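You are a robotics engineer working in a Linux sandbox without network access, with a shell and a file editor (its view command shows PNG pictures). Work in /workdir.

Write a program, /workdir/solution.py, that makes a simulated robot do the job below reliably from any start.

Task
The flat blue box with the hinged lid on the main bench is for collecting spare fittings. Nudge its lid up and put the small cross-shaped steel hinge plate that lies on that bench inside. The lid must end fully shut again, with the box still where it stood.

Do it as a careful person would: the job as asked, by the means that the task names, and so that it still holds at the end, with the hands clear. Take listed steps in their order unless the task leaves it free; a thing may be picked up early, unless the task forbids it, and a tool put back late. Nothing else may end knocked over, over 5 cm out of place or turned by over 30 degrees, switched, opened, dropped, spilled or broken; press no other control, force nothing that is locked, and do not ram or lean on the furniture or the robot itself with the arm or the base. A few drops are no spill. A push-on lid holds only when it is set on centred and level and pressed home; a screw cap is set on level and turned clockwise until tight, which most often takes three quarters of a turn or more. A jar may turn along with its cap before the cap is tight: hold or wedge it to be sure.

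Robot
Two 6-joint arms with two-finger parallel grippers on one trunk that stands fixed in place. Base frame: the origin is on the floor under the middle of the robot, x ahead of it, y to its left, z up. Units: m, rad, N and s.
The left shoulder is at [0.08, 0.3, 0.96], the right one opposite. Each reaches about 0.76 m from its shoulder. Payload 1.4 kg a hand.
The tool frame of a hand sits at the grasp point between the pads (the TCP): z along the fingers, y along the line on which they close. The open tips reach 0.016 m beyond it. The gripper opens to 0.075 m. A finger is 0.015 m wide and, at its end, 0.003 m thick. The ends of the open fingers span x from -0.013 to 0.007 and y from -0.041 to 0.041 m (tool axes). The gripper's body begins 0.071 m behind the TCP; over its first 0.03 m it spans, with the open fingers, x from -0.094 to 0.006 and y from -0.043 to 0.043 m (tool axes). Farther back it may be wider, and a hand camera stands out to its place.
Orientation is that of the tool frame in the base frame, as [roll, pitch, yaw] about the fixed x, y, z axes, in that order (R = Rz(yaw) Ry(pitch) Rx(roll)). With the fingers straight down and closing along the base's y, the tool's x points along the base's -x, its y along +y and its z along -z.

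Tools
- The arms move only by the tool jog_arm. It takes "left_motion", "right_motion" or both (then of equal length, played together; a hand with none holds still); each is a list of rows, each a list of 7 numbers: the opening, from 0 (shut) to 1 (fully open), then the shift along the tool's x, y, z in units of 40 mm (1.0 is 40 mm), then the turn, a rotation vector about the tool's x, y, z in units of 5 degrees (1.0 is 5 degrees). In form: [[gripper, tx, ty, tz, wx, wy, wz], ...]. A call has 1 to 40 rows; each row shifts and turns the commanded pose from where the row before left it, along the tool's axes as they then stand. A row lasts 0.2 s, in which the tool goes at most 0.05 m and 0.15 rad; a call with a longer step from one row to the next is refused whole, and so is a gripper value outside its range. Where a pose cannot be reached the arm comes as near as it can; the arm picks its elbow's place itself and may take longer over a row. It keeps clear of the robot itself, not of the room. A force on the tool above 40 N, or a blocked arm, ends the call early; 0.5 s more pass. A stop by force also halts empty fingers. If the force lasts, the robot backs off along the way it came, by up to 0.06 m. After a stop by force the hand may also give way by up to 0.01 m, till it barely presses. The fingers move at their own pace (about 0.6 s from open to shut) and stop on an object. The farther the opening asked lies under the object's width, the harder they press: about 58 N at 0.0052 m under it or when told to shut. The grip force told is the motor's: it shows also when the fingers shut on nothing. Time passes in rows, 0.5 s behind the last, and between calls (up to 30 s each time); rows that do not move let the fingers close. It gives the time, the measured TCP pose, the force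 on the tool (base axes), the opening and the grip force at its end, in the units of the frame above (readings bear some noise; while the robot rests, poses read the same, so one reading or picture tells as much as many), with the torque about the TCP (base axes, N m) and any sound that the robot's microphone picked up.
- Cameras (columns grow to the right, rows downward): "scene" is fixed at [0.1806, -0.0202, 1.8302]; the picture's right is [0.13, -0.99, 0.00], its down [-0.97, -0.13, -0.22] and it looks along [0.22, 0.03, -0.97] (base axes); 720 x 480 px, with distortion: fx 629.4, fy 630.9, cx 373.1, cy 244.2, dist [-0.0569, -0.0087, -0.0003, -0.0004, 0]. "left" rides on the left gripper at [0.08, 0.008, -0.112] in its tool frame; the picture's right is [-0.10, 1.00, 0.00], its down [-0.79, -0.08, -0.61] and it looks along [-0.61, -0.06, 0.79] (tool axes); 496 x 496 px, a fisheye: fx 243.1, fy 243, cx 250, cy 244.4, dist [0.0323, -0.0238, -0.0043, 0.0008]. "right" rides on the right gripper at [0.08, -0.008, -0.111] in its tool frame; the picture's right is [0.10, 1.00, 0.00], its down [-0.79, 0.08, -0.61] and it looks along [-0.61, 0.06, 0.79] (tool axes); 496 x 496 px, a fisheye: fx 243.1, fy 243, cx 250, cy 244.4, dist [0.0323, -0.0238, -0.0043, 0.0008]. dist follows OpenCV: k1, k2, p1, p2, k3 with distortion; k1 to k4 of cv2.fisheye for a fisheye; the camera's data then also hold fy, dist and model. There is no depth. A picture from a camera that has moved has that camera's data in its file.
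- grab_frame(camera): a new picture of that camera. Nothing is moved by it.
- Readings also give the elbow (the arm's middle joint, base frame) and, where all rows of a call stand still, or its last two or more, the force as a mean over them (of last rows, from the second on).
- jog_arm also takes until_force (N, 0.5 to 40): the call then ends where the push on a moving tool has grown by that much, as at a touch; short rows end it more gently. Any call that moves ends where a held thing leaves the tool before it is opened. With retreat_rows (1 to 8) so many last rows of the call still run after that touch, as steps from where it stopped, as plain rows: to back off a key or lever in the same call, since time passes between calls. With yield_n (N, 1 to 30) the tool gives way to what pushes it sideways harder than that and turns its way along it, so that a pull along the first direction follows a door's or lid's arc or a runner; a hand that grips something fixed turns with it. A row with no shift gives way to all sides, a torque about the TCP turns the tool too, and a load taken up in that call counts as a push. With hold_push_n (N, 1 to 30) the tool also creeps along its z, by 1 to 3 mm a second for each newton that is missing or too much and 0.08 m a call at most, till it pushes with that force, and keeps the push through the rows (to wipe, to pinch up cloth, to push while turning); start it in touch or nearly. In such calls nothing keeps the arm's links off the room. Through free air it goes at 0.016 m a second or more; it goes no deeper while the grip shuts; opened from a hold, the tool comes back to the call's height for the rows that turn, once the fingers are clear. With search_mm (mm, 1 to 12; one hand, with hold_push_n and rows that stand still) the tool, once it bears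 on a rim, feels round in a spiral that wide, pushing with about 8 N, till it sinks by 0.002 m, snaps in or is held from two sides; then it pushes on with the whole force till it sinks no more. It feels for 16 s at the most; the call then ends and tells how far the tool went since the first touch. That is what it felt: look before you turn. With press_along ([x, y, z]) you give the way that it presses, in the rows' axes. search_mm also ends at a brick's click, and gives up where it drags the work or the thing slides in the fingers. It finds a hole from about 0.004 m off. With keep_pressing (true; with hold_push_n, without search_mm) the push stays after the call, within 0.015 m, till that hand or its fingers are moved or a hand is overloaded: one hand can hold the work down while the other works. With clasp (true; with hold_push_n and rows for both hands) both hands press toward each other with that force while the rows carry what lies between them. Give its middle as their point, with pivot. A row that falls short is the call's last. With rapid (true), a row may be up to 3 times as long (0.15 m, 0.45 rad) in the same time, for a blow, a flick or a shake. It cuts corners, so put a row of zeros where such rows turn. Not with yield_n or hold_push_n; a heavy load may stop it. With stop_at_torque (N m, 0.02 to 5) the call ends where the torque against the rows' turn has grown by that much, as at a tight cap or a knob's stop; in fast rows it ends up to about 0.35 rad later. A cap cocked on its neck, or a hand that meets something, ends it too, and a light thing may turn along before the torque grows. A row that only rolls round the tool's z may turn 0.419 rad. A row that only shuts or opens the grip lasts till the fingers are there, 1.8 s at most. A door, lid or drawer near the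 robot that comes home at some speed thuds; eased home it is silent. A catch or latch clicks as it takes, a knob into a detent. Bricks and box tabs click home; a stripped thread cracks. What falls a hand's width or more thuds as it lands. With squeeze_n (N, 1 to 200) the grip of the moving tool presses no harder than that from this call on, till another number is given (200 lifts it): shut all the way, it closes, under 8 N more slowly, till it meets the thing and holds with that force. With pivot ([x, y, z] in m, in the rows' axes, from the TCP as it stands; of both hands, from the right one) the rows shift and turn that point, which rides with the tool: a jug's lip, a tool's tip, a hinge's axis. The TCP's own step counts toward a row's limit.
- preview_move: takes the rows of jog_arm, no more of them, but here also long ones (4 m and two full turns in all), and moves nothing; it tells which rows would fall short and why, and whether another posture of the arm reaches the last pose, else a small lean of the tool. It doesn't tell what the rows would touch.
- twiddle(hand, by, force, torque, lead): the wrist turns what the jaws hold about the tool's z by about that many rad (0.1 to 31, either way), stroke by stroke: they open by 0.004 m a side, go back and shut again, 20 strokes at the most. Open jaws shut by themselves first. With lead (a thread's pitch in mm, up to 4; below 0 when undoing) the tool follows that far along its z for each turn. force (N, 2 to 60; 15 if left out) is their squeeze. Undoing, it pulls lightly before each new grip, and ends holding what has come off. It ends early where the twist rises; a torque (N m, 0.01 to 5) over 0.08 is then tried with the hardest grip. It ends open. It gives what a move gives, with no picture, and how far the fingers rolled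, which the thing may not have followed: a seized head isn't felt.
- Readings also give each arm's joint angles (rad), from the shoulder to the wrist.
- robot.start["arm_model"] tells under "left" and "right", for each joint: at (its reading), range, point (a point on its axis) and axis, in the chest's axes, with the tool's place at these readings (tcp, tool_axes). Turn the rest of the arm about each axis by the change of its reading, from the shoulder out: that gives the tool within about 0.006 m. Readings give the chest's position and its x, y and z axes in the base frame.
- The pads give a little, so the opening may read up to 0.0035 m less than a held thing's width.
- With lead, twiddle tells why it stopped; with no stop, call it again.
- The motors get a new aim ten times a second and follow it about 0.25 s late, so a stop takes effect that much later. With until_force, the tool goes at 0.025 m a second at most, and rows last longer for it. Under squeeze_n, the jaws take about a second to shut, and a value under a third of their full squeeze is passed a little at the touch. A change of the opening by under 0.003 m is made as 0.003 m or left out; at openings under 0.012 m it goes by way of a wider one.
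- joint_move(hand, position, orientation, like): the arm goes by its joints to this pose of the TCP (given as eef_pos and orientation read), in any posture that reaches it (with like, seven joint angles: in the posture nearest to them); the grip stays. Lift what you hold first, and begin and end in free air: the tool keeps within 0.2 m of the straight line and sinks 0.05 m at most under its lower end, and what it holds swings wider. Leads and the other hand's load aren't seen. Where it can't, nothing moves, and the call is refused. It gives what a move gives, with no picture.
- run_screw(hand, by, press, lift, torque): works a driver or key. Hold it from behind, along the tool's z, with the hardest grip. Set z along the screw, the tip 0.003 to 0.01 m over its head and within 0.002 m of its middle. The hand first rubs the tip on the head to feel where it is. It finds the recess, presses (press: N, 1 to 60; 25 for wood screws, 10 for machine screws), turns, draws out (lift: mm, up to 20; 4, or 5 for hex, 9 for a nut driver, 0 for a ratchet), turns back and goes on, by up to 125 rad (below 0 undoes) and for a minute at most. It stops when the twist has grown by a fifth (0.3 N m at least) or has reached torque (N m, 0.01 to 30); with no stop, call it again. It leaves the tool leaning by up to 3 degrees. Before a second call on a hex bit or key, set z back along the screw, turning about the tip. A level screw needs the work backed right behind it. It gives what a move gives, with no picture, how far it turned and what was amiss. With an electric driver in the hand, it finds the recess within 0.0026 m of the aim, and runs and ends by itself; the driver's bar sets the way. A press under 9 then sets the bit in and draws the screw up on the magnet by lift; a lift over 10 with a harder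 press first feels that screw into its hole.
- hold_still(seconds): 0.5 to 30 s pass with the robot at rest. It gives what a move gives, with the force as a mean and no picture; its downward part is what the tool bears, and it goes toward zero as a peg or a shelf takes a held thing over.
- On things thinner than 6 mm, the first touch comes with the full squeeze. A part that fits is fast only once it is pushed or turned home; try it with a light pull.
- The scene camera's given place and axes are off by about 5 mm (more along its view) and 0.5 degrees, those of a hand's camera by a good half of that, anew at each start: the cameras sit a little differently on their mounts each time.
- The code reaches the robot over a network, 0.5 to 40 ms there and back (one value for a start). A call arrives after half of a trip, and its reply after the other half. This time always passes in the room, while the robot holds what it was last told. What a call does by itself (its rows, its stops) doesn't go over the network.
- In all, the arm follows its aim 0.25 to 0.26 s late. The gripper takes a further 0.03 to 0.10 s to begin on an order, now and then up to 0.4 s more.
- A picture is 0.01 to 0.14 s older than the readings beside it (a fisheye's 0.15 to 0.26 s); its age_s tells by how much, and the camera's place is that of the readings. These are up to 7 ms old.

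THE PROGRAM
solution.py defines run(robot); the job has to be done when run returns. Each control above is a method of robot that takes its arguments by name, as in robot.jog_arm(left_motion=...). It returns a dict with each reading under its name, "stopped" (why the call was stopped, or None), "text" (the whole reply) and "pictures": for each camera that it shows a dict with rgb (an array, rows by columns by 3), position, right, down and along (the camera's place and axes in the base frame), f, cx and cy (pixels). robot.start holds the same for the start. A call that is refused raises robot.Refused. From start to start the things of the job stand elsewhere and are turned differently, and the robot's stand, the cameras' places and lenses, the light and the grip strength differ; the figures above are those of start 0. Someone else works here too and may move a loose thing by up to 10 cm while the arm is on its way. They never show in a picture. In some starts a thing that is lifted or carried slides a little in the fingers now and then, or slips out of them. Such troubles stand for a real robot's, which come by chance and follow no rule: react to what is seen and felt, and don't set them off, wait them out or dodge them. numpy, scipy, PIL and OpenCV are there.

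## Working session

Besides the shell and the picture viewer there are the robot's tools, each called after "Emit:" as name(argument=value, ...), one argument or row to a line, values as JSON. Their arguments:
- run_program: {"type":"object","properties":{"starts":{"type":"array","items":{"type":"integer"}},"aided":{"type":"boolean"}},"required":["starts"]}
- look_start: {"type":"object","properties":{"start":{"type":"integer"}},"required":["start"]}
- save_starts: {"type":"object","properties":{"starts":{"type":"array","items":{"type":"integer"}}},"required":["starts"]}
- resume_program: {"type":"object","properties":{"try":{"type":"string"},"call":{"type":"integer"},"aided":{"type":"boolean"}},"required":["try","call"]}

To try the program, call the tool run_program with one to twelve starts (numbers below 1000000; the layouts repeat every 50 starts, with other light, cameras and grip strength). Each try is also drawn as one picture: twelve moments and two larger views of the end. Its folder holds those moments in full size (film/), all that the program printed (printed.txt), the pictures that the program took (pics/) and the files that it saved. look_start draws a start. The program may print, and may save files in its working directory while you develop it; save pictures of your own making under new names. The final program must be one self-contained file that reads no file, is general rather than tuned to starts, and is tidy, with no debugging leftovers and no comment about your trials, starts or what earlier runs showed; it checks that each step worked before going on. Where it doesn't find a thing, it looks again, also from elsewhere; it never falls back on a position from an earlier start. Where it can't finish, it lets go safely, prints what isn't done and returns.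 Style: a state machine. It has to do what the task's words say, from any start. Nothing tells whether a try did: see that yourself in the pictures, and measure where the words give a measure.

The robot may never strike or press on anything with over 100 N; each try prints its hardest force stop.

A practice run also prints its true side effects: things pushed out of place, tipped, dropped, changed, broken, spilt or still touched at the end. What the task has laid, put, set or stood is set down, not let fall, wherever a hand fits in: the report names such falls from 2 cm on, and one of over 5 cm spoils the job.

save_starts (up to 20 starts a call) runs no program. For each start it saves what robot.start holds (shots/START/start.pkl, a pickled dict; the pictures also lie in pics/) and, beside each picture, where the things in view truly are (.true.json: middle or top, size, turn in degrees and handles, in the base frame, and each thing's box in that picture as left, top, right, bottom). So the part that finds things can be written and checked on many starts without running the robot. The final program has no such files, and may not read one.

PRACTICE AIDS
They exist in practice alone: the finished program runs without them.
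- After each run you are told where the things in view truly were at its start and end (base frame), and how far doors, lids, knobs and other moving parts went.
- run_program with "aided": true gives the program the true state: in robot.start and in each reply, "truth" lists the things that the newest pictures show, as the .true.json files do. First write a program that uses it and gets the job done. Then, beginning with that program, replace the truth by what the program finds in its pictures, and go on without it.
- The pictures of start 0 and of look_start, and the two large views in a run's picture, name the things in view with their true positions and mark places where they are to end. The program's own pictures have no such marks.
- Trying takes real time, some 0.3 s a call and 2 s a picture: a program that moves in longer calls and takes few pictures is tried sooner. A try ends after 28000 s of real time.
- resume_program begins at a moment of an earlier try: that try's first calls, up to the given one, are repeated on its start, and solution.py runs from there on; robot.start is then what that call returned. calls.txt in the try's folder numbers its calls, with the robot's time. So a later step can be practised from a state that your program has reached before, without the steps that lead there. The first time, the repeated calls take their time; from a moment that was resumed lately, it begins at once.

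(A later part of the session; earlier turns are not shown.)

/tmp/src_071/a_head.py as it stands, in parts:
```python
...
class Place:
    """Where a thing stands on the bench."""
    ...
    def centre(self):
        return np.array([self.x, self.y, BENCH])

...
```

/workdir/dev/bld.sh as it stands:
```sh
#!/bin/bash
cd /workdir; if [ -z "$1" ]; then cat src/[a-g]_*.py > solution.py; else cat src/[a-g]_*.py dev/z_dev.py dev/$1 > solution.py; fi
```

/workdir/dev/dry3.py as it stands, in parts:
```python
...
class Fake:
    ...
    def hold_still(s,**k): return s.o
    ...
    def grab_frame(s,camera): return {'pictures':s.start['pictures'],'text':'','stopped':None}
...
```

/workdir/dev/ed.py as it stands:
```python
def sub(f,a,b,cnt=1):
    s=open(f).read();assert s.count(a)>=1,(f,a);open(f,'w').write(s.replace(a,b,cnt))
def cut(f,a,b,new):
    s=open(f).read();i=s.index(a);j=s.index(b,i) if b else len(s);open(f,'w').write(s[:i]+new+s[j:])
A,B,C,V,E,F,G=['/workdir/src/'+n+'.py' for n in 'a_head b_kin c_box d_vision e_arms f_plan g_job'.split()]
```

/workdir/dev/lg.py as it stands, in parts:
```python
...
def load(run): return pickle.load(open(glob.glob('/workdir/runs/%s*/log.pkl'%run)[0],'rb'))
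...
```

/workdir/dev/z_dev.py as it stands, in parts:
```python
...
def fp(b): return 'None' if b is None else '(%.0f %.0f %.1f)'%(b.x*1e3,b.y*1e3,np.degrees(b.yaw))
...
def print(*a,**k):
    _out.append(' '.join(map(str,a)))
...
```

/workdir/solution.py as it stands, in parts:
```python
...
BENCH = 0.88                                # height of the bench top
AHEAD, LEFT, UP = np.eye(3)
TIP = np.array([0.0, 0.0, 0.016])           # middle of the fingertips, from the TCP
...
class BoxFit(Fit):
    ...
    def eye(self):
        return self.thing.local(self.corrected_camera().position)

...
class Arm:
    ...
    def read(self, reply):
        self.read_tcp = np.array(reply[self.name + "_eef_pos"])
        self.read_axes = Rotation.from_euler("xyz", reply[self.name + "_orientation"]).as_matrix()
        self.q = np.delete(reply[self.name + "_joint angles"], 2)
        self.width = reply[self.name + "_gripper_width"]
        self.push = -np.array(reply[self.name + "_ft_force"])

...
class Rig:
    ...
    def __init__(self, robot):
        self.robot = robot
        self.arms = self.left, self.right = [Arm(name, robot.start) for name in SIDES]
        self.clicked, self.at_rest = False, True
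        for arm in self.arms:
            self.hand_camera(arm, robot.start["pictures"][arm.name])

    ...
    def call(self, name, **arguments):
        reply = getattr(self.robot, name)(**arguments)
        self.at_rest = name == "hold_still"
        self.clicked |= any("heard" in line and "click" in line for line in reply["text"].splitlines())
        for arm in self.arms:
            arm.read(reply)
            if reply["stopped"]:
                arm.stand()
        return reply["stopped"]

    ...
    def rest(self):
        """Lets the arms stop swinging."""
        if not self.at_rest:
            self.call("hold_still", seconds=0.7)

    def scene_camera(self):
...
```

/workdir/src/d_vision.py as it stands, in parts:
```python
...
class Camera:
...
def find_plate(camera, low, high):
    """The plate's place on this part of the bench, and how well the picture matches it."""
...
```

```bash
cd /workdir; python - <<'EOF'
import pickle,numpy as np
np.set_printoptions(precision=3,suppress=True,linewidth=200)
L=pickle.load(open('/workdir/runs/073_start45/log.pkl','rb'))
for i in (15,16,17,23,24,25,31,32,33,39,40,41):
    n,k,o=L[i];p=o.get('pictures',{}).get('left')
    print(i,n,len(k.get('left_motion',[])),o.get('time_s'),o.get('left_eef_pos'),o.get('left_orientation'),o.get('left_joint angles'),p and (p.get('age_s'),np.array(p['position']),np.array(p['along'])))
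print(L[25][2].keys(),L[25][2]['text'][:600])
EOF
```

```text
15 jog_arm 9 29.2 [0.4903, -0.0117, 0.9409] [-3.066, 0.41, 2.232] [0.59, 1.023, 0.0, 0.459, 1.292, 1.372, -0.298] None
16 hold_still 0 30.4 [0.4913, -0.0127, 0.9345] [-3.063, 0.401, 2.234] [0.59, 1.045, 0.0, 0.436, 1.299, 1.372, -0.298] None
17 grab_frame 0 None None None None (0.179, array([0.432, 0.09 , 1.005]), array([ 0.438, -0.759, -0.482]))
23 jog_arm 9 44.5 [0.4905, -0.0111, 0.9408] [-3.066, 0.407, 2.269] [0.59, 1.007, 0.0, 0.489, 1.274, 1.388, -0.264] None
24 hold_still 0 45.7 [0.4911, -0.0124, 0.9356] [-3.065, 0.395, 2.269] [0.592, 1.059, 0.0, 0.405, 1.316, 1.389, -0.264] None
25 grab_frame 0 None None None None (0.18, array([0.429, 0.087, 1.007]), array([ 0.464, -0.739, -0.489]))
31 jog_arm 9 59.9 [0.4919, -0.0104, 0.9416] [-3.07, 0.407, 2.233] [0.588, 1.044, 0.0, 0.412, 1.318, 1.377, -0.302] None
32 hold_still 0 61.1 [0.4929, -0.0115, 0.9368] [-3.07, 0.403, 2.232] [0.588, 1.066, 0.0, 0.387, 1.325, 1.377, -0.302] None
33 grab_frame 0 None None None None (0.179, array([0.434, 0.091, 1.007]), array([ 0.442, -0.757, -0.482]))
39 jog_arm 9 75.2 [0.4878, -0.0076, 0.9393] [-3.059, 0.394, 2.234] [0.585, 1.011, 0.0, 0.483, 1.295, 1.37, -0.302] None
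40 hold_still 0 76.4 [0.4921, -0.0103, 0.9427] [-3.066, 0.417, 2.232] [0.585, 1.012, 0.0, 0.471, 1.283, 1.37, -0.302] None
41 grab_frame 0 None None None None (0.19, array([0.432, 0.093, 1.012]), array([ 0.445, -0.763, -0.47 ]))
dict_keys(['stopped', 'text', 'taken', 'truth', 'pictures']) taken
```

```bash
cd /workdir; sed -n 20,28p runs/073_start45/calls.txt | cut -c1-200; cat > dev/x4.py <<'EOF'
def resume_fix(robot): pass
def main(robot):
    P=Place(.502,-.034,np.radians(125))
    for i in range(9):
        o=robot.hold_still(seconds=0.5);print(o['time_s'],o['left_eef_pos'],o['left_joint angles'],o['left_ft_force'])
        cam=Camera(robot.grab_frame(camera='left')['pictures']['left']);cam.hidden=(cam.rgb.max(2)<8).astype(np.uint8)
        p,m=find_plate(cam,P.centre[:2]-.07,P.centre[:2]+[.07,.09]);print('   ',fp(p),'%.2f'%m)
EOF
dev/bld.sh x4.py
```

```text
20 40.9 s jog_arm
21 42.0 s hold_still
22 42.1 s grab_frame
23 44.5 s jog_arm
24 45.7 s hold_still
25 45.7 s grab_frame
26 51.4 s jog_arm
27 51.4 s grab_frame
28 56.2 s jog_arm
```

Emit:
resume_program(
  try="073_start45",
  call=23,
  aided=true,
)

```text
start 45: the program ran to its end; ended at 55 s after 18 calls; force stops 0; side effects: none; picture: runs/074_start45/film.png
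truly, at the start (base frame, m): hinge plate middle [0.474, -0.08, 0.884], turned -53.0 degrees; lunch box top [0.508, -0.207, 0.884], turned -175.0 degrees; round knob middle [0.453, -0.45, 0.892], turned 90.0 degrees; lunch box middle [0.508, -0.207, 0.901], turned -175.0 degrees; lunch box lid middle [0.508, -0.204, 0.947], turned to -0.0 degrees (shut 0.0, open 105.0); freshly glued block middle [0.41, 0.59, 0.905], turned -88.0 degrees; freshly glued block middle [0.47, 0.59, 0.905], turned -90.0 degrees; dark pine sample middle [0.575, 0.54, 0.89], turned -87.0 degrees; pale pine sample middle [0.65, 0.53, 0.89], turned -90.0 degrees; filled trim board middle [0.7, -0.45, 0.889], turned -88.0 degrees; middle runner screw middle [0.74, 0.25, 0.91], slid to 0.0 (shut 0.0, open 0.014); left runner screw middle [0.74, 0.36, 0.91], slid to 0.0 (shut 0.0, open 0.014)
truly, at the end (base frame, m): hinge plate middle [0.502, -0.034, 0.884], turned -56.0 degrees; lunch box lid middle [0.508, -0.204, 0.947], turned to -0.0 degrees (shut 0.0, open 105.0); lunch box middle [0.508, -0.207, 0.901], turned -175.0 degrees; round knob middle [0.453, -0.45, 0.892], turned 90.0 degrees; marked drawer front middle [0.74, -0.13, 0.901], turned -90.0 degrees; right runner screw middle [0.74, 0.14, 0.896], slid to 0.014 (shut 0.0, open 0.014); middle runner screw middle [0.74, 0.25, 0.91], slid to 0.0 (shut 0.0, open 0.014); freshly filled sample board middle [0.45, -0.83, 0.889], turned -93.0 degrees; filled trim board middle [0.7, -0.45, 0.889], turned -88.0 degrees; mitred return piece middle [0.67, -0.65, 0.889], turned -90.0 degrees
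truly, parts that move: lunch box lid turns from 0 (shut) to 105 (open) degrees: -0 at the start, -0 to -0 on the way, -0 at the end; middle runner screw slides from 0 (shut) to 14 (open) mm: 0 at the start, 0 to 0 on the way, 0 at the end; left runner screw slides from 0 (shut) to 14 (open) mm: 0 at the start, 0 to 0 on the way, 0 at the end; right runner screw slides from 0 (shut) to 14 (open) mm: 14 at the start, 14 to 14 on the way, 14 at the end
end #18 t56 true (508 -207 5.1) lid -0.0 tilt 0 plate [0.502, -0.034,
```

```bash
cd /workdir; cat runs/074_start45/full.txt
```

```text
45.5 [0.4911, -0.0121, 0.9357] [0.592, 1.059, 0.0, 0.405, 1.318, 1.389, -0.264] [8.9, -5.2, 1.7]
    (531 -106 45.0) 0.48
46.8 [0.4904, -0.0118, 0.9337] [0.592, 1.059, 0.0, 0.414, 1.316, 1.389, -0.264] [8.9, -5.1, 0.3]
    (501 -25 124.0) 0.68
48.0 [0.4903, -0.0118, 0.9338] [0.592, 1.058, 0.0, 0.414, 1.316, 1.389, -0.264] [8.1, -4.7, 0.9]
    (505 -29 130.0) 0.70
49.3 [0.4903, -0.0118, 0.9338] [0.592, 1.058, 0.0, 0.414, 1.316, 1.389, -0.264] [7.9, -4.4, 0.2]
    (505 -29 124.0) 0.70
50.5 [0.4903, -0.0118, 0.9339] [0.592, 1.058, 0.0, 0.414, 1.316, 1.389, -0.264] [7.7, -5.0, 1.3]
    (505 -29 124.0) 0.70
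51.8 [0.4902, -0.0118, 0.934] [0.592, 1.058, 0.0, 0.414, 1.316, 1.389, -0.264] [8.0, -5.3, 1.7]
    (505 -29 130.0) 0.70
53.0 [0.4902, -0.0118, 0.934] [0.592, 1.058, 0.0, 0.414, 1.316, 1.389, -0.264] [7.9, -4.5, 0.9]
    (505 -31 128.0) 0.71
54.3 [0.4902, -0.0118, 0.9341] [0.592, 1.058, 0.0, 0.415, 1.314, 1.389, -0.264] [7.2, -4.1, 0.3]
    (505 -29 124.0) 0.70
55.5 [0.4902, -0.0118, 0.9342] [0.592, 1.056, 0.0, 0.415, 1.314, 1.389, -0.264] [7.5, -5.1, 0.3]
    (505 -31 128.0) 0.70
end #18 t56 true (508 -207 5.1) lid -0.0 tilt 0 plate [0.502, -0.034, 0.884] t0 cpu 2
```

```bash
cd /workdir; python - <<'EOF'
import pickle,numpy as np,glob
D=[]
for d in sorted(glob.glob('/workdir/runs/073*')):
    L=pickle.load(open(d+'/log.pkl','rb'));E=[]
    for i in range(1,len(L)):
        if L[i][0]=='hold_still' and 'left_joint angles' in L[i-1][2]:
            E.append(max(np.abs(np.subtract(L[i][2][h+'_joint angles'],L[i-1][2][h+'_joint angles'])).max() for h in('left','right')))
    E=np.array(E);print(d[-8:],len(E),np.percentile(E,[25,50,75,90,100]).round(3),[(E>t).sum() for t in(.005,.01,.015,.02)])
    print(sum(l[0]=='grab_frame' for l in L),'pictures',len(L),'calls')
EOF
```

```text
start117 24 [0.    0.002 0.002 0.003 0.004] [np.int64(0), np.int64(0), np.int64(0), np.int64(0)]
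44 pictures 332 calls
start139 21 [0.    0.002 0.002 0.005 0.007] [np.int64(2), np.int64(0), np.int64(0), np.int64(0)]
43 pictures 293 calls
_start15 28 [0.    0.002 0.002 0.004 0.005] [np.int64(1), np.int64(0), np.int64(0), np.int64(0)]
52 pictures 378 calls
_start41 25 [0.    0.002 0.002 0.002 0.004] [np.int64(0), np.int64(0), np.int64(0), np.int64(0)]
47 pictures 329 calls
_start45 37 [0.001 0.002 0.003 0.018 0.084] [np.int64(9), np.int64(7), np.int64(5), np.int64(3)]
67 pictures 458 calls
_start47 29 [0.001 0.002 0.002 0.002 0.007] [np.int64(1), np.int64(0), np.int64(0), np.int64(0)]
56 pictures 363 calls
```

```bash
cd /workdir; cat > /tmp/e1.py <<'EOF'
exec(open('/workdir/dev/ed.py').read())
sub(E,'''        self.at_rest = name == "hold_still"
''','''        self.at_rest = False
''')
sub(E,'''        if not self.at_rest:
            self.call("hold_still", seconds=0.7)
''','''        for _ in range(4):
            if not self.at_rest:
                before = [arm.q for arm in self.arms]
                self.call("hold_still", seconds=0.7)
                self.at_rest = np.allclose(before, [arm.q for arm in self.arms], rtol=0, atol=0.006)
''')
EOF
python /tmp/e1.py; dev/bld.sh; python - <<'EOF'
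import ast,re,collections
s=open('/workdir/solution.py').read();t=ast.parse(s)
names=collections.Counter(re.findall(r'[A-Za-z_][A-Za-z_0-9]*',s))
for n in ast.walk(t):
    if isinstance(n,(ast.FunctionDef,ast.ClassDef)) and names[n.name]<2: print('unused def',n.name)
    if isinstance(n,ast.Name) and isinstance(n.ctx,ast.Store) and names[n.id]<2: print('unused name',n.id)
    if isinstance(n,ast.Attribute) and isinstance(n.ctx,ast.Store) and names[n.attr]<2: print('unused attr',n.attr)
    if isinstance(n,ast.alias) and names[n.asname or n.name.split('.')[-1]]<2: print('unused import',n.name)
print(max(map(len,s.split('\n'))),[i+1 for i,l in enumerate(s.split('\n')) if len(l)>120])
EOF
grep -n "doubt" solution.py
```

```text
unused name LEFT
unused attr doubt
120 []
419:        self.doubt = np.sqrt(np.linalg.inv(normal).diagonal())
```

```bash
cd /workdir; cat > /tmp/e1.py <<'EOF'
exec(open('/workdir/dev/ed.py').read())
sub(V,'''        self.doubt = np.sqrt(np.linalg.inv(normal).diagonal())
''','')
sub(A,'AHEAD, LEFT, UP = np.eye(3)','AHEAD, UP = np.array([1.0, 0.0, 0.0]), np.array([0.0, 0.0, 1.0])')
EOF
python /tmp/e1.py; grep -n "LEFT" src/*.py dev/z_dev.py dev/x2.py dev/dry3.py; timeout 300 python dev/dry3.py 3 8; dev/bld.sh; python -c "import ast;ast.parse(open('/workdir/solution.py').read())"; grep -n "^# ----" solution.py; cp solution.py /tmp/sol_075.py
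```

```text
3 PpbbbURPpLSrrr [] calls 172 t 281 armgap 0.048 room 0.014 see_box cpu 12.6
8 PpbbbURPpLSrrr [] calls 178 t 290 armgap 0.045 room 0.014 see_box cpu 11.4
23:# ---------------------------------------------------------------- geometry
105:# ---------------------------------------------------------------- the arms' build
191:# ---------------------------------------------------------------- the shapes of box and plate
250:# ---------------------------------------------------------------- pictures
694:# ---------------------------------------------------------------- moving the arms
955:# ---------------------------------------------------------------- planning
1262:# ---------------------------------------------------------------- the job
```

Emit:
run_program(
  starts=[1003,1008,1012,1014,1020,1023,1025,1027,1042,1044],
)

```text
start 1003: the program ran to its end; ended at 458 s after 373 calls; force stops 0; side effects: none; picture: runs/075_start1003/film.png
truly, at the start (base frame, m): hinge plate middle [0.645, 0.182, 0.884], turned -26.0 degrees; round knob middle [0.616, -0.4, 0.892], turned 90.0 degrees; lunch box middle [0.535, -0.026, 0.901], turned -9.0 degrees; lunch box lid middle [0.535, -0.029, 0.947], turned to -0.0 degrees (shut 0.0, open 105.0); freshly glued block middle [0.46, 0.64, 0.905], turned -88.0 degrees; freshly glued block middle [0.52, 0.64, 0.905], turned -90.0 degrees; dark pine sample middle [0.625, 0.59, 0.89], turned -87.0 degrees
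truly, at the end (base frame, m): freshly glued block middle [0.46, 0.64, 0.905], turned -88.0 degrees; freshly glued block middle [0.52, 0.64, 0.905], turned -90.0 degrees; round knob middle [0.616, -0.4, 0.892], turned 90.0 degrees; dark pine sample middle [0.625, 0.59, 0.89], turned -87.0 degrees; vice handle middle [0.345, 0.85, 0.875], turned to -0.0 degrees (shut 0.0, open 1440.0); vice jaw middle [0.441, 0.85, 0.959], slid to -0.0 (shut 0.0, open 0.024); freshly filled sample board middle [0.5, -0.78, 0.889], turned -93.0 degrees; pale pine sample middle [0.7, 0.58, 0.89], turned -90.0 degrees
truly, parts that move: lunch box lid turns from 0 (shut) to 105 (open) degrees: -0 at the start, -0 to 105 on the way, -0 at the end; vice handle turns from 0 (shut) to 1440 (open) degrees: -0 at the start, -0 to -0 on the way, -0 at the end; vice jaw slides from 0 (shut) to 24 (open) mm: -0 at the start, -0 to -0 on the way, -0 at the end; middle runner screw slides from 0 (shut) to 14 (open) mm: 0 at the start, 0 to 0 on the way, 0 at the end; left runner screw slides from 0 (shut) to 14 (open) mm: 0 at the start, 0 to 0 on the way, 0 at the end; cordless screwdriver chuck turns from 0 (shut) to 360 (open) degrees: -0 at the start, -0 to -0 on the way, -0 at the end; cordless drill chuck turns from 0 (shut) to 360 (open) degrees: 0 at the start, 0 to 0 on the way, 0 at the end; right runner screw slides from 0 (shut) to 14 (open) mm: 14 at the start, 14 to 14 on the way, 14 at the end
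Done: the plate is in the box, which is shut and stands where it stood.

start 1008: the program ran to its end; ended at 570 s after 480 calls; force stops 0; side effects: none; picture: runs/075_start1008/film.png
truly, at the start (base frame, m): hinge plate middle [0.44, 0.119, 0.884], turned 18.0 degrees; round knob middle [0.585, -0.367, 0.892], turned 90.0 degrees; freshly glued block middle [0.46, 0.59, 0.905], turned -88.0 degrees; lunch box middle [0.527, -0.055, 0.901], turned 168.0 degrees; lunch box lid middle [0.528, -0.052, 0.947], turned to -0.0 degrees (shut 0.0, open 105.0); freshly glued block middle [0.52, 0.59, 0.905], turned -90.0 degrees; dark pine sample middle [0.625, 0.54, 0.89], turned -87.0 degrees
truly, at the end (base frame, m): freshly glued block middle [0.46, 0.59, 0.905], turned -88.0 degrees; freshly glued block middle [0.52, 0.59, 0.905], turned -90.0 degrees; round knob middle [0.585, -0.367, 0.892], turned 90.0 degrees; vice handle middle [0.345, 0.8, 0.875], turned to -0.0 degrees (shut 0.0, open 1440.0); dark pine sample middle [0.625, 0.54, 0.89], turned -87.0 degrees; vice jaw middle [0.441, 0.8, 0.959], slid to -0.0 (shut 0.0, open 0.024); pale pine sample middle [0.7, 0.53, 0.89], turned -90.0 degrees; freshly filled sample board middle [0.5, -0.83, 0.889], turned -93.0 degrees
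truly, parts that move: lunch box lid turns from 0 (shut) to 105 (open) degrees: -0 at the start, -0 to 105 on the way, -0 at the end; middle runner screw slides from 0 (shut) to 14 (open) mm: 0 at the start, 0 to 0 on the way, 0 at the end; right runner screw slides from 0 (shut) to 14 (open) mm: 14 at the start, 14 to 14 on the way, 14 at the end; left runner screw slides from 0 (shut) to 14 (open) mm: 0 at the start, 0 to 0 on the way, 0 at the end; vice handle turns from 0 (shut) to 1440 (open) degrees: -0 at the start, -0 to -0 on the way, -0 at the end; vice jaw slides from 0 (shut) to 24 (open) mm: -0 at the start, -0 to -0 on the way, -0 at the end; cordless drill chuck turns from 0 (shut) to 360 (open) degrees: 0 at the start, 0 to 0 on the way, 0 at the end; cordless screwdriver chuck turns from 0 (shut) to 360 (open) degrees: -0 at the start, -0 to -0 on the way, -0 at the end
pick_plate: the plate is no longer where it was
Done: the plate is in the box, which is shut and stands where it stood.

start 1012: the program ran to its end; ended at 421 s after 329 calls; force stops 0; side effects: none; picture: runs/075_start1012/film.png
truly, at the start (base frame, m): hinge plate middle [0.424, 0.138, 0.884], turned 80.0 degrees; lunch box middle [0.443, -0.252, 0.901], turned -40.0 degrees; lunch box lid middle [0.441, -0.254, 0.947], turned to -0.0 degrees (shut 0.0, open 105.0); round knob middle [0.535, -0.49, 0.892], turned 90.0 degrees; freshly glued block middle [0.41, 0.59, 0.905], turned -88.0 degrees; freshly glued block middle [0.47, 0.59, 0.905], turned -90.0 degrees; dark pine sample middle [0.575, 0.54, 0.89], turned -87.0 degrees; pale pine sample middle [0.65, 0.53, 0.89], turned -90.0 degrees; filled trim board middle [0.7, -0.45, 0.889],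 turned -88.0 degrees; middle runner screw middle [0.74, 0.25, 0.91], slid to 0.0 (shut 0.0, open 0.014); left runner screw middle [0.74, 0.36, 0.91], slid to 0.0 (shut 0.0, open 0.014)
truly, at the end (base frame, m): freshly glued block middle [0.41, 0.59, 0.905], turned -88.0 degrees; freshly glued block middle [0.47, 0.59, 0.905], turned -90.0 degrees; lunch box lid middle [0.443, -0.257, 0.947], turned to -0.0 degrees (shut 0.0, open 105.0); round knob middle [0.535, -0.49, 0.892], turned 90.0 degrees; lunch box middle [0.444, -0.255, 0.902], turned -38.0 degrees; dark pine sample middle [0.575, 0.54, 0.89], turned -87.0 degrees; pale pine sample middle [0.65, 0.53, 0.89], turned -90.0 degrees; filled trim board middle [0.7, -0.45, 0.889], turned -88.0 degrees; freshly filled sample board middle [0.45, -0.83, 0.889], turned -93.0 degrees; mitred return piece middle [0.67, -0.65, 0.889], turned -90.0 degrees
truly, parts that move: lunch box lid turns from 0 (shut) to 105 (open) degrees: -0 at the start, -0 to 105 on the way, -0 at the end; middle runner screw slides from 0 (shut) to 14 (open) mm: 0 at the start, 0 to 0 on the way, 0 at the end; left runner screw slides from 0 (shut) to 14 (open) mm: 0 at the start, 0 to 0 on the way, 0 at the end; moisture meter switch turns from -25 (shut) to 25 (open) degrees: -25 at the start, -25 to -25 on the way, -25 at the end; glue gun trigger slides from 0 (shut) to 9 (open) mm: -0 at the start, -0 to -0 on the way, -0 at the end; cordless drill chuck turns from 0 (shut) to 360 (open) degrees: 0 at the start, 0 to 0 on the way, 0 at the end; vice jaw slides from 0 (shut) to 24 (open) mm: -0 at the start, -0 to -0 on the way, -0 at the end; vice handle turns from 0 (shut) to 1440 (open) degrees: -0 at the start, -0 to -0 on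 the way, -0 at the end
Done: the plate is in the box, which is shut and stands where it stood.

start 1014: the program ran to its end; ended at 636 s after 494 calls; force stops 0; side effects: none; picture: runs/075_start1014/film.png
truly, at the start (base frame, m): hinge plate middle [0.443, 0.096, 0.884], turned 147.0 degrees; round knob middle [0.585, -0.437, 0.892], turned 90.0 degrees; lunch box middle [0.618, -0.047, 0.901], turned 88.0 degrees; lunch box lid middle [0.621, -0.048, 0.947], turned to -0.0 degrees (shut 0.0, open 105.0); freshly glued block middle [0.46, 0.69, 0.905], turned -88.0 degrees; freshly glued block middle [0.52, 0.69, 0.905], turned -90.0 degrees; filled trim board middle [0.75, -0.35, 0.889], turned -88.0 degrees
truly, at the end (base frame, m): freshly glued block middle [0.46, 0.69, 0.905], turned -88.0 degrees; round knob middle [0.585, -0.437, 0.892], turned 90.0 degrees; freshly glued block middle [0.52, 0.69, 0.905], turned -90.0 degrees; freshly filled sample board middle [0.5, -0.73, 0.889], turned -93.0 degrees; dark pine sample middle [0.625, 0.64, 0.89], turned -87.0 degrees
truly, parts that move: lunch box lid turns from 0 (shut) to 105 (open) degrees: -0 at the start, -0 to 105 on the way, -0 at the end; middle runner screw slides from 0 (shut) to 14 (open) mm: 0 at the start, 0 to 0 on the way, 0 at the end; left runner screw slides from 0 (shut) to 14 (open) mm: 0 at the start, 0 to 0 on the way, 0 at the end; glue gun trigger slides from 0 (shut) to 9 (open) mm: -0 at the start, -0 to -0 on the way, -0 at the end; glue gun switch turns from -25 (shut) to 25 (open) degrees: -25 at the start, -25 to -25 on the way, -25 at the end; vice handle turns from 0 (shut) to 1440 (open) degrees: -0 at the start, -0 to -0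 on the way, -0 at the end; vice jaw slides from 0 (shut) to 24 (open) mm: -0 at the start, -0 to -0 on the way, -0 at the end; cordless drill chuck turns from 0 (shut) to 360 (open) degrees: 0 at the start, 0 to 0 on the way, 0 at the end
Done: the plate is in the box, which is shut and stands where it stood.

start 1020: the program ran to its end; ended at 458 s after 360 calls; force stops 0; side effects: none; picture: runs/075_start1020/film.png
truly, at the start (base frame, m): hinge plate middle [0.462, 0.393, 0.884], turned 121.0 degrees; lunch box top [0.433, -0.078, 0.884], turned 124.0 degrees; freshly glued block middle [0.41, 0.59, 0.905], turned -88.0 degrees; vice handle middle [0.295, 0.8, 0.875], turned to -0.0 degrees (shut 0.0, open 1440.0); round knob middle [0.535, -0.252, 0.892], turned 90.0 degrees; freshly glued block middle [0.47, 0.59, 0.905], turned -90.0 degrees; lunch box middle [0.433, -0.078, 0.901], turned 124.0 degrees; vice jaw middle [0.391, 0.8, 0.959], slid to -0.0 (shut 0.0, open 0.024); lunch box lid middle [0.435, -0.076, 0.947], turned to -0.0 degrees (shut 0.0, open 105.0); dark pine sample middle [0.575, 0.54, 0.89], turned -87.0 degrees; pale pine sample middle [0.65, 0.53, 0.89], turned -90.0 degrees; filled trim board middle [0.7, -0.45, 0.889], turned -88.0 degrees
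truly, at the end (base frame, m): freshly glued block middle [0.41, 0.59, 0.905], turned -88.0 degrees; freshly glued block middle [0.47, 0.59, 0.905], turned -90.0 degrees; dark pine sample middle [0.575, 0.54, 0.89], turned -87.0 degrees; round knob middle [0.535, -0.252, 0.892], turned 90.0 degrees; vice jaw middle [0.391, 0.8, 0.959], slid to -0.0 (shut 0.0, open 0.024); vice handle middle [0.295, 0.8, 0.875], turned to -0.0 degrees (shut 0.0, open 1440.0); pale pine sample middle [0.65, 0.53, 0.89], turned -90.0 degrees; freshly filled sample board middle [0.45, -0.83, 0.889], turned -93.0 degrees; filled trim board middle [0.7, -0.45, 0.889], turned -88.0 degrees; lunch box lid middle [0.439, -0.076, 0.947], turned to -0.0 degrees (shut 0.0, open 105.0); mitred return piece middle [0.67, -0.65, 0.889], turned -90.0 degrees; lunch box middle [0.437, -0.077, 0.902], turned 126.0 degrees
truly, parts that move: vice handle turns from 0 (shut) to 1440 (open) degrees: -0 at the start, -0 to -0 on the way, -0 at the end; vice jaw slides from 0 (shut) to 24 (open) mm: -0 at the start, -0 to -0 on the way, -0 at the end; lunch box lid turns from 0 (shut) to 105 (open) degrees: -0 at the start, -0 to 105 on the way, -0 at the end; right runner screw slides from 0 (shut) to 14 (open) mm: 14 at the start, 14 to 14 on the way, 14 at the end; middle runner screw slides from 0 (shut) to 14 (open) mm: 0 at the start, 0 to 0 on the way, 0 at the end; left runner screw slides from 0 (shut) to 14 (open) mm: 0 at the start, 0 to 0 on the way, 0 at the end; cordless drill chuck turns from 0 (shut) to 360 (open) degrees: 0 at the start, 0 to 0 on the way, 0 at the end; cordless screwdriver chuck turns from 0 (shut) to 360 (open) degrees: -0 at the start, -0 to -0 on the way, -0 at the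 end
Done: the plate is in the box, which is shut and stands where it stood.

start 1023: the program ran to its end; ended at 444 s after 366 calls; force stops 0; side effects: none; picture: runs/075_start1023/film.png
truly, at the start (base frame, m): hinge plate middle [0.598, 0.279, 0.884], turned 71.0 degrees; lunch box top [0.393, -0.054, 0.884], turned 91.0 degrees; round knob middle [0.535, -0.173, 0.892], turned 90.0 degrees; lunch box middle [0.393, -0.054, 0.901], turned 91.0 degrees; lunch box lid middle [0.396, -0.054, 0.947], turned to -0.0 degrees (shut 0.0, open 105.0); filled trim board middle [0.7, -0.35, 0.889], turned -88.0 degrees; freshly glued block middle [0.41, 0.69, 0.905], turned -88.0 degrees; freshly glued block middle [0.47, 0.69, 0.905], turned -90.0 degrees; dark pine sample middle [0.575, 0.64, 0.89], turned -87.0 degrees; middle runner screw middle [0.74, 0.35, 0.91], slid to 0.0 (shut 0.0, open 0.014); mitred return piece middle [0.67, -0.55, 0.889], turned -90.0 degrees; right runner screw middle [0.74, 0.24, 0.896], slid to 0.014 (shut 0.0, open 0.014)
truly, at the end (base frame, m): lunch box top [0.392, -0.058, 0.884], turned 91.0 degrees; freshly filled sample board middle [0.45, -0.73, 0.889], turned -93.0 degrees; dark pine sample middle [0.575, 0.64, 0.89], turned -87.0 degrees; mitred return piece middle [0.67, -0.55, 0.889], turned -90.0 degrees; round knob middle [0.535, -0.173, 0.892], turned 90.0 degrees; mitred return piece middle [0.67, -0.625, 0.889], turned -85.0 degrees; pale pine sample middle [0.65, 0.63, 0.89], turned -90.0 degrees; lunch box lid middle [0.395, -0.058, 0.947], turned to -0.0 degrees (shut 0.0, open 105.0)
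truly, parts that move: lunch box lid turns from 0 (shut) to 105 (open) degrees: -0 at the start, -0 to 105 on the way, -0 at the end; middle runner screw slides from 0 (shut) to 14 (open) mm: 0 at the start, 0 to 0 on the way, 0 at the end; right runner screw slides from 0 (shut) to 14 (open) mm: 14 at the start, 14 to 14 on the way, 14 at the end; glue gun switch turns from -25 (shut) to 25 (open) degrees: -25 at the start, -25 to -25 on the way, -25 at the end; glue gun trigger slides from 0 (shut) to 9 (open) mm: -0 at the start, -0 to -0 on the way, -0 at the end; left runner screw slides from 0 (shut) to 14 (open) mm: 0 at the start, 0 to 0 on the way, 0 at the end; cordless drill chuck turns from 0 (shut) to 360 (open) degrees: 0 at the start, 0 to 0 on the way, 0 at the end; cordless screwdriver chuck turns from 0 (shut) to 360 (open) degrees: -0 at the start, -0 to -0 on the way, -0 at the end
Done: the plate is in the box, which is shut and stands where it stood.

start 1025: the program ran to its end; ended at 537 s after 425 calls; force stops 0; side effects: none; picture: runs/075_start1025/film.png
truly, at the start (base frame, m): hinge plate middle [0.502, 0.056, 0.884], turned -61.0 degrees; round knob middle [0.444, -0.4, 0.892], turned 90.0 degrees; lunch box middle [0.525, -0.138, 0.901], turned 95.0 degrees; lunch box lid middle [0.528, -0.138, 0.947], turned to -0.0 degrees (shut 0.0, open 105.0); freshly glued block middle [0.41, 0.64, 0.905], turned -88.0 degrees; freshly glued block middle [0.47, 0.64, 0.905], turned -90.0 degrees; dark pine sample middle [0.575, 0.59, 0.89], turned -87.0 degrees; filled trim board middle [0.7, -0.4, 0.889], turned -88.0 degrees; middle runner screw middle [0.74, 0.3, 0.91], slid to 0.0 (shut 0.0, open 0.014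); pale pine sample middle [0.65, 0.58, 0.89], turned -90.0 degrees
truly, at the end (base frame, m): round knob middle [0.444, -0.4, 0.892], turned 90.0 degrees; freshly glued block middle [0.41, 0.64, 0.905], turned -88.0 degrees; freshly glued block middle [0.47, 0.64, 0.905], turned -90.0 degrees; dark pine sample middle [0.575, 0.59, 0.89], turned -87.0 degrees; vice jaw middle [0.391, 0.85, 0.959], slid to -0.0 (shut 0.0, open 0.024); vice handle middle [0.295, 0.85, 0.875], turned to -0.0 degrees (shut 0.0, open 1440.0); pale pine sample middle [0.65, 0.58, 0.89], turned -90.0 degrees; freshly filled sample board middle [0.45, -0.78, 0.889], turned -93.0 degrees; lunch box lid middle [0.53, -0.135, 0.947], turned to -0.0 degrees (shut 0.0, open 105.0); lunch box middle [0.528, -0.135, 0.902], turned 95.0 degrees; mitred return piece middle [0.67, -0.6, 0.889], turned -90.0 degrees
truly, parts that move: lunch box lid turns from 0 (shut) to 105 (open) degrees: -0 at the start, -0 to 105 on the way, -0 at the end; middle runner screw slides from 0 (shut) to 14 (open) mm: 0 at the start, 0 to 0 on the way, 0 at the end; right runner screw slides from 0 (shut) to 14 (open) mm: 14 at the start, 14 to 14 on the way, 14 at the end; left runner screw slides from 0 (shut) to 14 (open) mm: 0 at the start, 0 to 0 on the way, 0 at the end; glue gun trigger slides from 0 (shut) to 9 (open) mm: -0 at the start, -0 to -0 on the way, -0 at the end; glue gun switch turns from -25 (shut) to 25 (open) degrees: -25 at the start, -25 to -25 on the way, -25 at the end; vice jaw slides from 0 (shut) to 24 (open) mm: -0 at the start, -0 to -0 on the way, -0 at the end; vice handle turns from 0 (shut) to 1440 (open) degrees: -0 at the start, -0 to -0 on the way, -0 at the end
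Done: the plate is in the box, which is shut and stands where it stood.

start 1027: the program ran to its end; ended at 443 s after 365 calls; force stops 0; side effects: none; picture: runs/075_start1027/film.png
truly, at the start (base frame, m): hinge plate middle [0.633, 0.252, 0.884], turned 104.0 degrees; lunch box top [0.498, 0.038, 0.884], turned 166.0 degrees; round knob middle [0.585, -0.193, 0.892], turned 90.0 degrees; lunch box middle [0.498, 0.038, 0.901], turned 166.0 degrees; lunch box lid middle [0.499, 0.041, 0.947], turned to -0.0 degrees (shut 0.0, open 105.0); freshly glued block middle [0.46, 0.69, 0.905], turned -88.0 degrees; filled trim board middle [0.75, -0.35, 0.889], turned -88.0 degrees; freshly glued block middle [0.52, 0.69, 0.905], turned -90.0 degrees
truly, at the end (base frame, m): freshly glued block middle [0.46, 0.69, 0.905], turned -88.0 degrees; freshly glued block middle [0.52, 0.69, 0.905], turned -90.0 degrees; freshly filled sample board middle [0.5, -0.73, 0.889], turned -93.0 degrees; dark pine sample middle [0.625, 0.64, 0.89], turned -87.0 degrees; round knob middle [0.585, -0.193, 0.892], turned 90.0 degrees; vice handle middle [0.345, 0.9, 0.875], turned to -0.0 degrees (shut 0.0, open 1440.0); vice jaw middle [0.441, 0.9, 0.959], slid to -0.0 (shut 0.0, open 0.024)
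truly, parts that move: lunch box lid turns from 0 (shut) to 105 (open) degrees: -0 at the start, -0 to 105 on the way, -0 at the end; middle runner screw slides from 0 (shut) to 14 (open) mm: 0 at the start, 0 to 0 on the way, 0 at the end; left runner screw slides from 0 (shut) to 14 (open) mm: 0 at the start, 0 to 0 on the way, 0 at the end; cordless screwdriver chuck turns from 0 (shut) to 360 (open) degrees: -0 at the start, -0 to -0 on the way, -0 at the end; cordless drill chuck turns from 0 (shut) to 360 (open) degrees: 0 at the start, 0 to 0 on the way, 0 at the end; moisture meter switch turns from -25 (shut) to 25 (open) degrees: -25 at the start, -25 to -25 on the way, -25 at the end; vice handle turns from 0 (shut) to 1440 (open) degrees: -0 at the start, -0 to -0 on the way, -0 at the end; vice jaw slides from 0 (shut) to 24 (open) mm: -0 at the start, -0 to -0 on the way, -0 at the end
Done: the plate is in the box, which is shut and stands where it stood.

start 1042: the program ran to its end; ended at 555 s after 444 calls; force stops 0; side effects: none; picture: runs/075_start1042/film.png
truly, at the start (base frame, m): hinge plate middle [0.506, 0.138, 0.884], turned -122.0 degrees; lunch box middle [0.492, -0.136, 0.901], turned 95.0 degrees; lunch box lid middle [0.495, -0.136, 0.947], turned to -0.0 degrees (shut 0.0, open 105.0); round knob middle [0.585, -0.292, 0.892], turned 90.0 degrees; freshly glued block middle [0.46, 0.59, 0.905], turned -88.0 degrees; freshly glued block middle [0.52, 0.59, 0.905], turned -90.0 degrees; dark pine sample middle [0.625, 0.54, 0.89], turned -87.0 degrees
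truly, at the end (base frame, m): dark pine sample middle [0.625, 0.54, 0.89], turned -87.0 degrees; round knob middle [0.585, -0.292, 0.892], turned 90.0 degrees; lunch box lid middle [0.498, -0.136, 0.947], turned to -0.0 degrees (shut 0.0, open 105.0); freshly filled sample board middle [0.5, -0.83, 0.889], turned -93.0 degrees; pale pine sample middle [0.7, 0.53, 0.89], turned -90.0 degrees; lunch box middle [0.495, -0.136, 0.902], turned 97.0 degrees
truly, parts that move: lunch box lid turns from 0 (shut) to 105 (open) degrees: -0 at the start, -0 to 105 on the way, -0 at the end; middle runner screw slides from 0 (shut) to 14 (open) mm: 0 at the start, 0 to 0 on the way, 0 at the end; right runner screw slides from 0 (shut) to 14 (open) mm: 14 at the start, 14 to 14 on the way, 14 at the end; left runner screw slides from 0 (shut) to 14 (open) mm: 0 at the start, 0 to 0 on the way, 0 at the end; moisture meter switch turns from -25 (shut) to 25 (open) degrees: -25 at the start, -25 to -25 on the way, -25 at the end; vice handle turns from 0 (shut) to 1440 (open) degrees: -0 at the start, -0 to -0 on the way, -0 at the end; vice jaw slides from 0 (shut) to 24 (open) mm: -0 at the start, -0 to -0 on the way, -0 at the end; cordless drill chuck turns from 0 (shut) to 360 (open) degrees: 0 at the start, 0 to 0 on the way, 0 at the end
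pick_plate: the plate is no longer where it was
Done: the plate is in the box, which is shut and stands where it stood.

start 1044: the program ran to its end; ended at 524 s after 433 calls; force stops 0; side effects: none; picture: runs/075_start1044/film.png
truly, at the start (base frame, m): hinge plate middle [0.627, 0.294, 0.884], turned -60.0 degrees; lunch box top [0.533, 0.009, 0.884], turned 137.0 degrees; round knob middle [0.585, -0.269, 0.892], turned 90.0 degrees; lunch box middle [0.533, 0.009, 0.901], turned 137.0 degrees; lunch box lid middle [0.535, 0.011, 0.947], turned to -0.0 degrees (shut 0.0, open 105.0); freshly glued block middle [0.46, 0.69, 0.905], turned -88.0 degrees; filled trim board middle [0.75, -0.35, 0.889], turned -88.0 degrees; freshly glued block middle [0.52, 0.69, 0.905], turned -90.0 degrees
truly, at the end (base frame, m): freshly glued block middle [0.46, 0.69, 0.905], turned -88.0 degrees; freshly glued block middle [0.52, 0.69, 0.905], turned -90.0 degrees; freshly filled sample board middle [0.5, -0.73, 0.889], turned -93.0 degrees; round knob middle [0.585, -0.269, 0.892], turned 90.0 degrees; dark pine sample middle [0.625, 0.64, 0.89], turned -87.0 degrees
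truly, parts that move: lunch box lid turns from 0 (shut) to 105 (open) degrees: -0 at the start, -0 to 105 on the way, -0 at the end; right runner screw slides from 0 (shut) to 14 (open) mm: 14 at the start, 14 to 14 on the way, 14 at the end; middle runner screw slides from 0 (shut) to 14 (open) mm: 0 at the start, 0 to 0 on the way, 0 at the end; vice handle turns from 0 (shut) to 1440 (open) degrees: -0 at the start, -0 to -0 on the way, -0 at the end; vice jaw slides from 0 (shut) to 24 (open) mm: -0 at the start, -0 to -0 on the way, -0 at the end; left runner screw slides from 0 (shut) to 14 (open) mm: 0 at the start, 0 to 0 on the way, 0 at the end; moisture meter switch turns from -25 (shut) to 25 (open) degrees: -25 at the start, -25 to -25 on the way, -25 at the end; cordless drill chuck turns from 0 (shut) to 360 (open) degrees: 0 at the start, 0 to 0 on the way, 0 at the end
Done: the plate is in the box, which is shut and stands where it stood.
```

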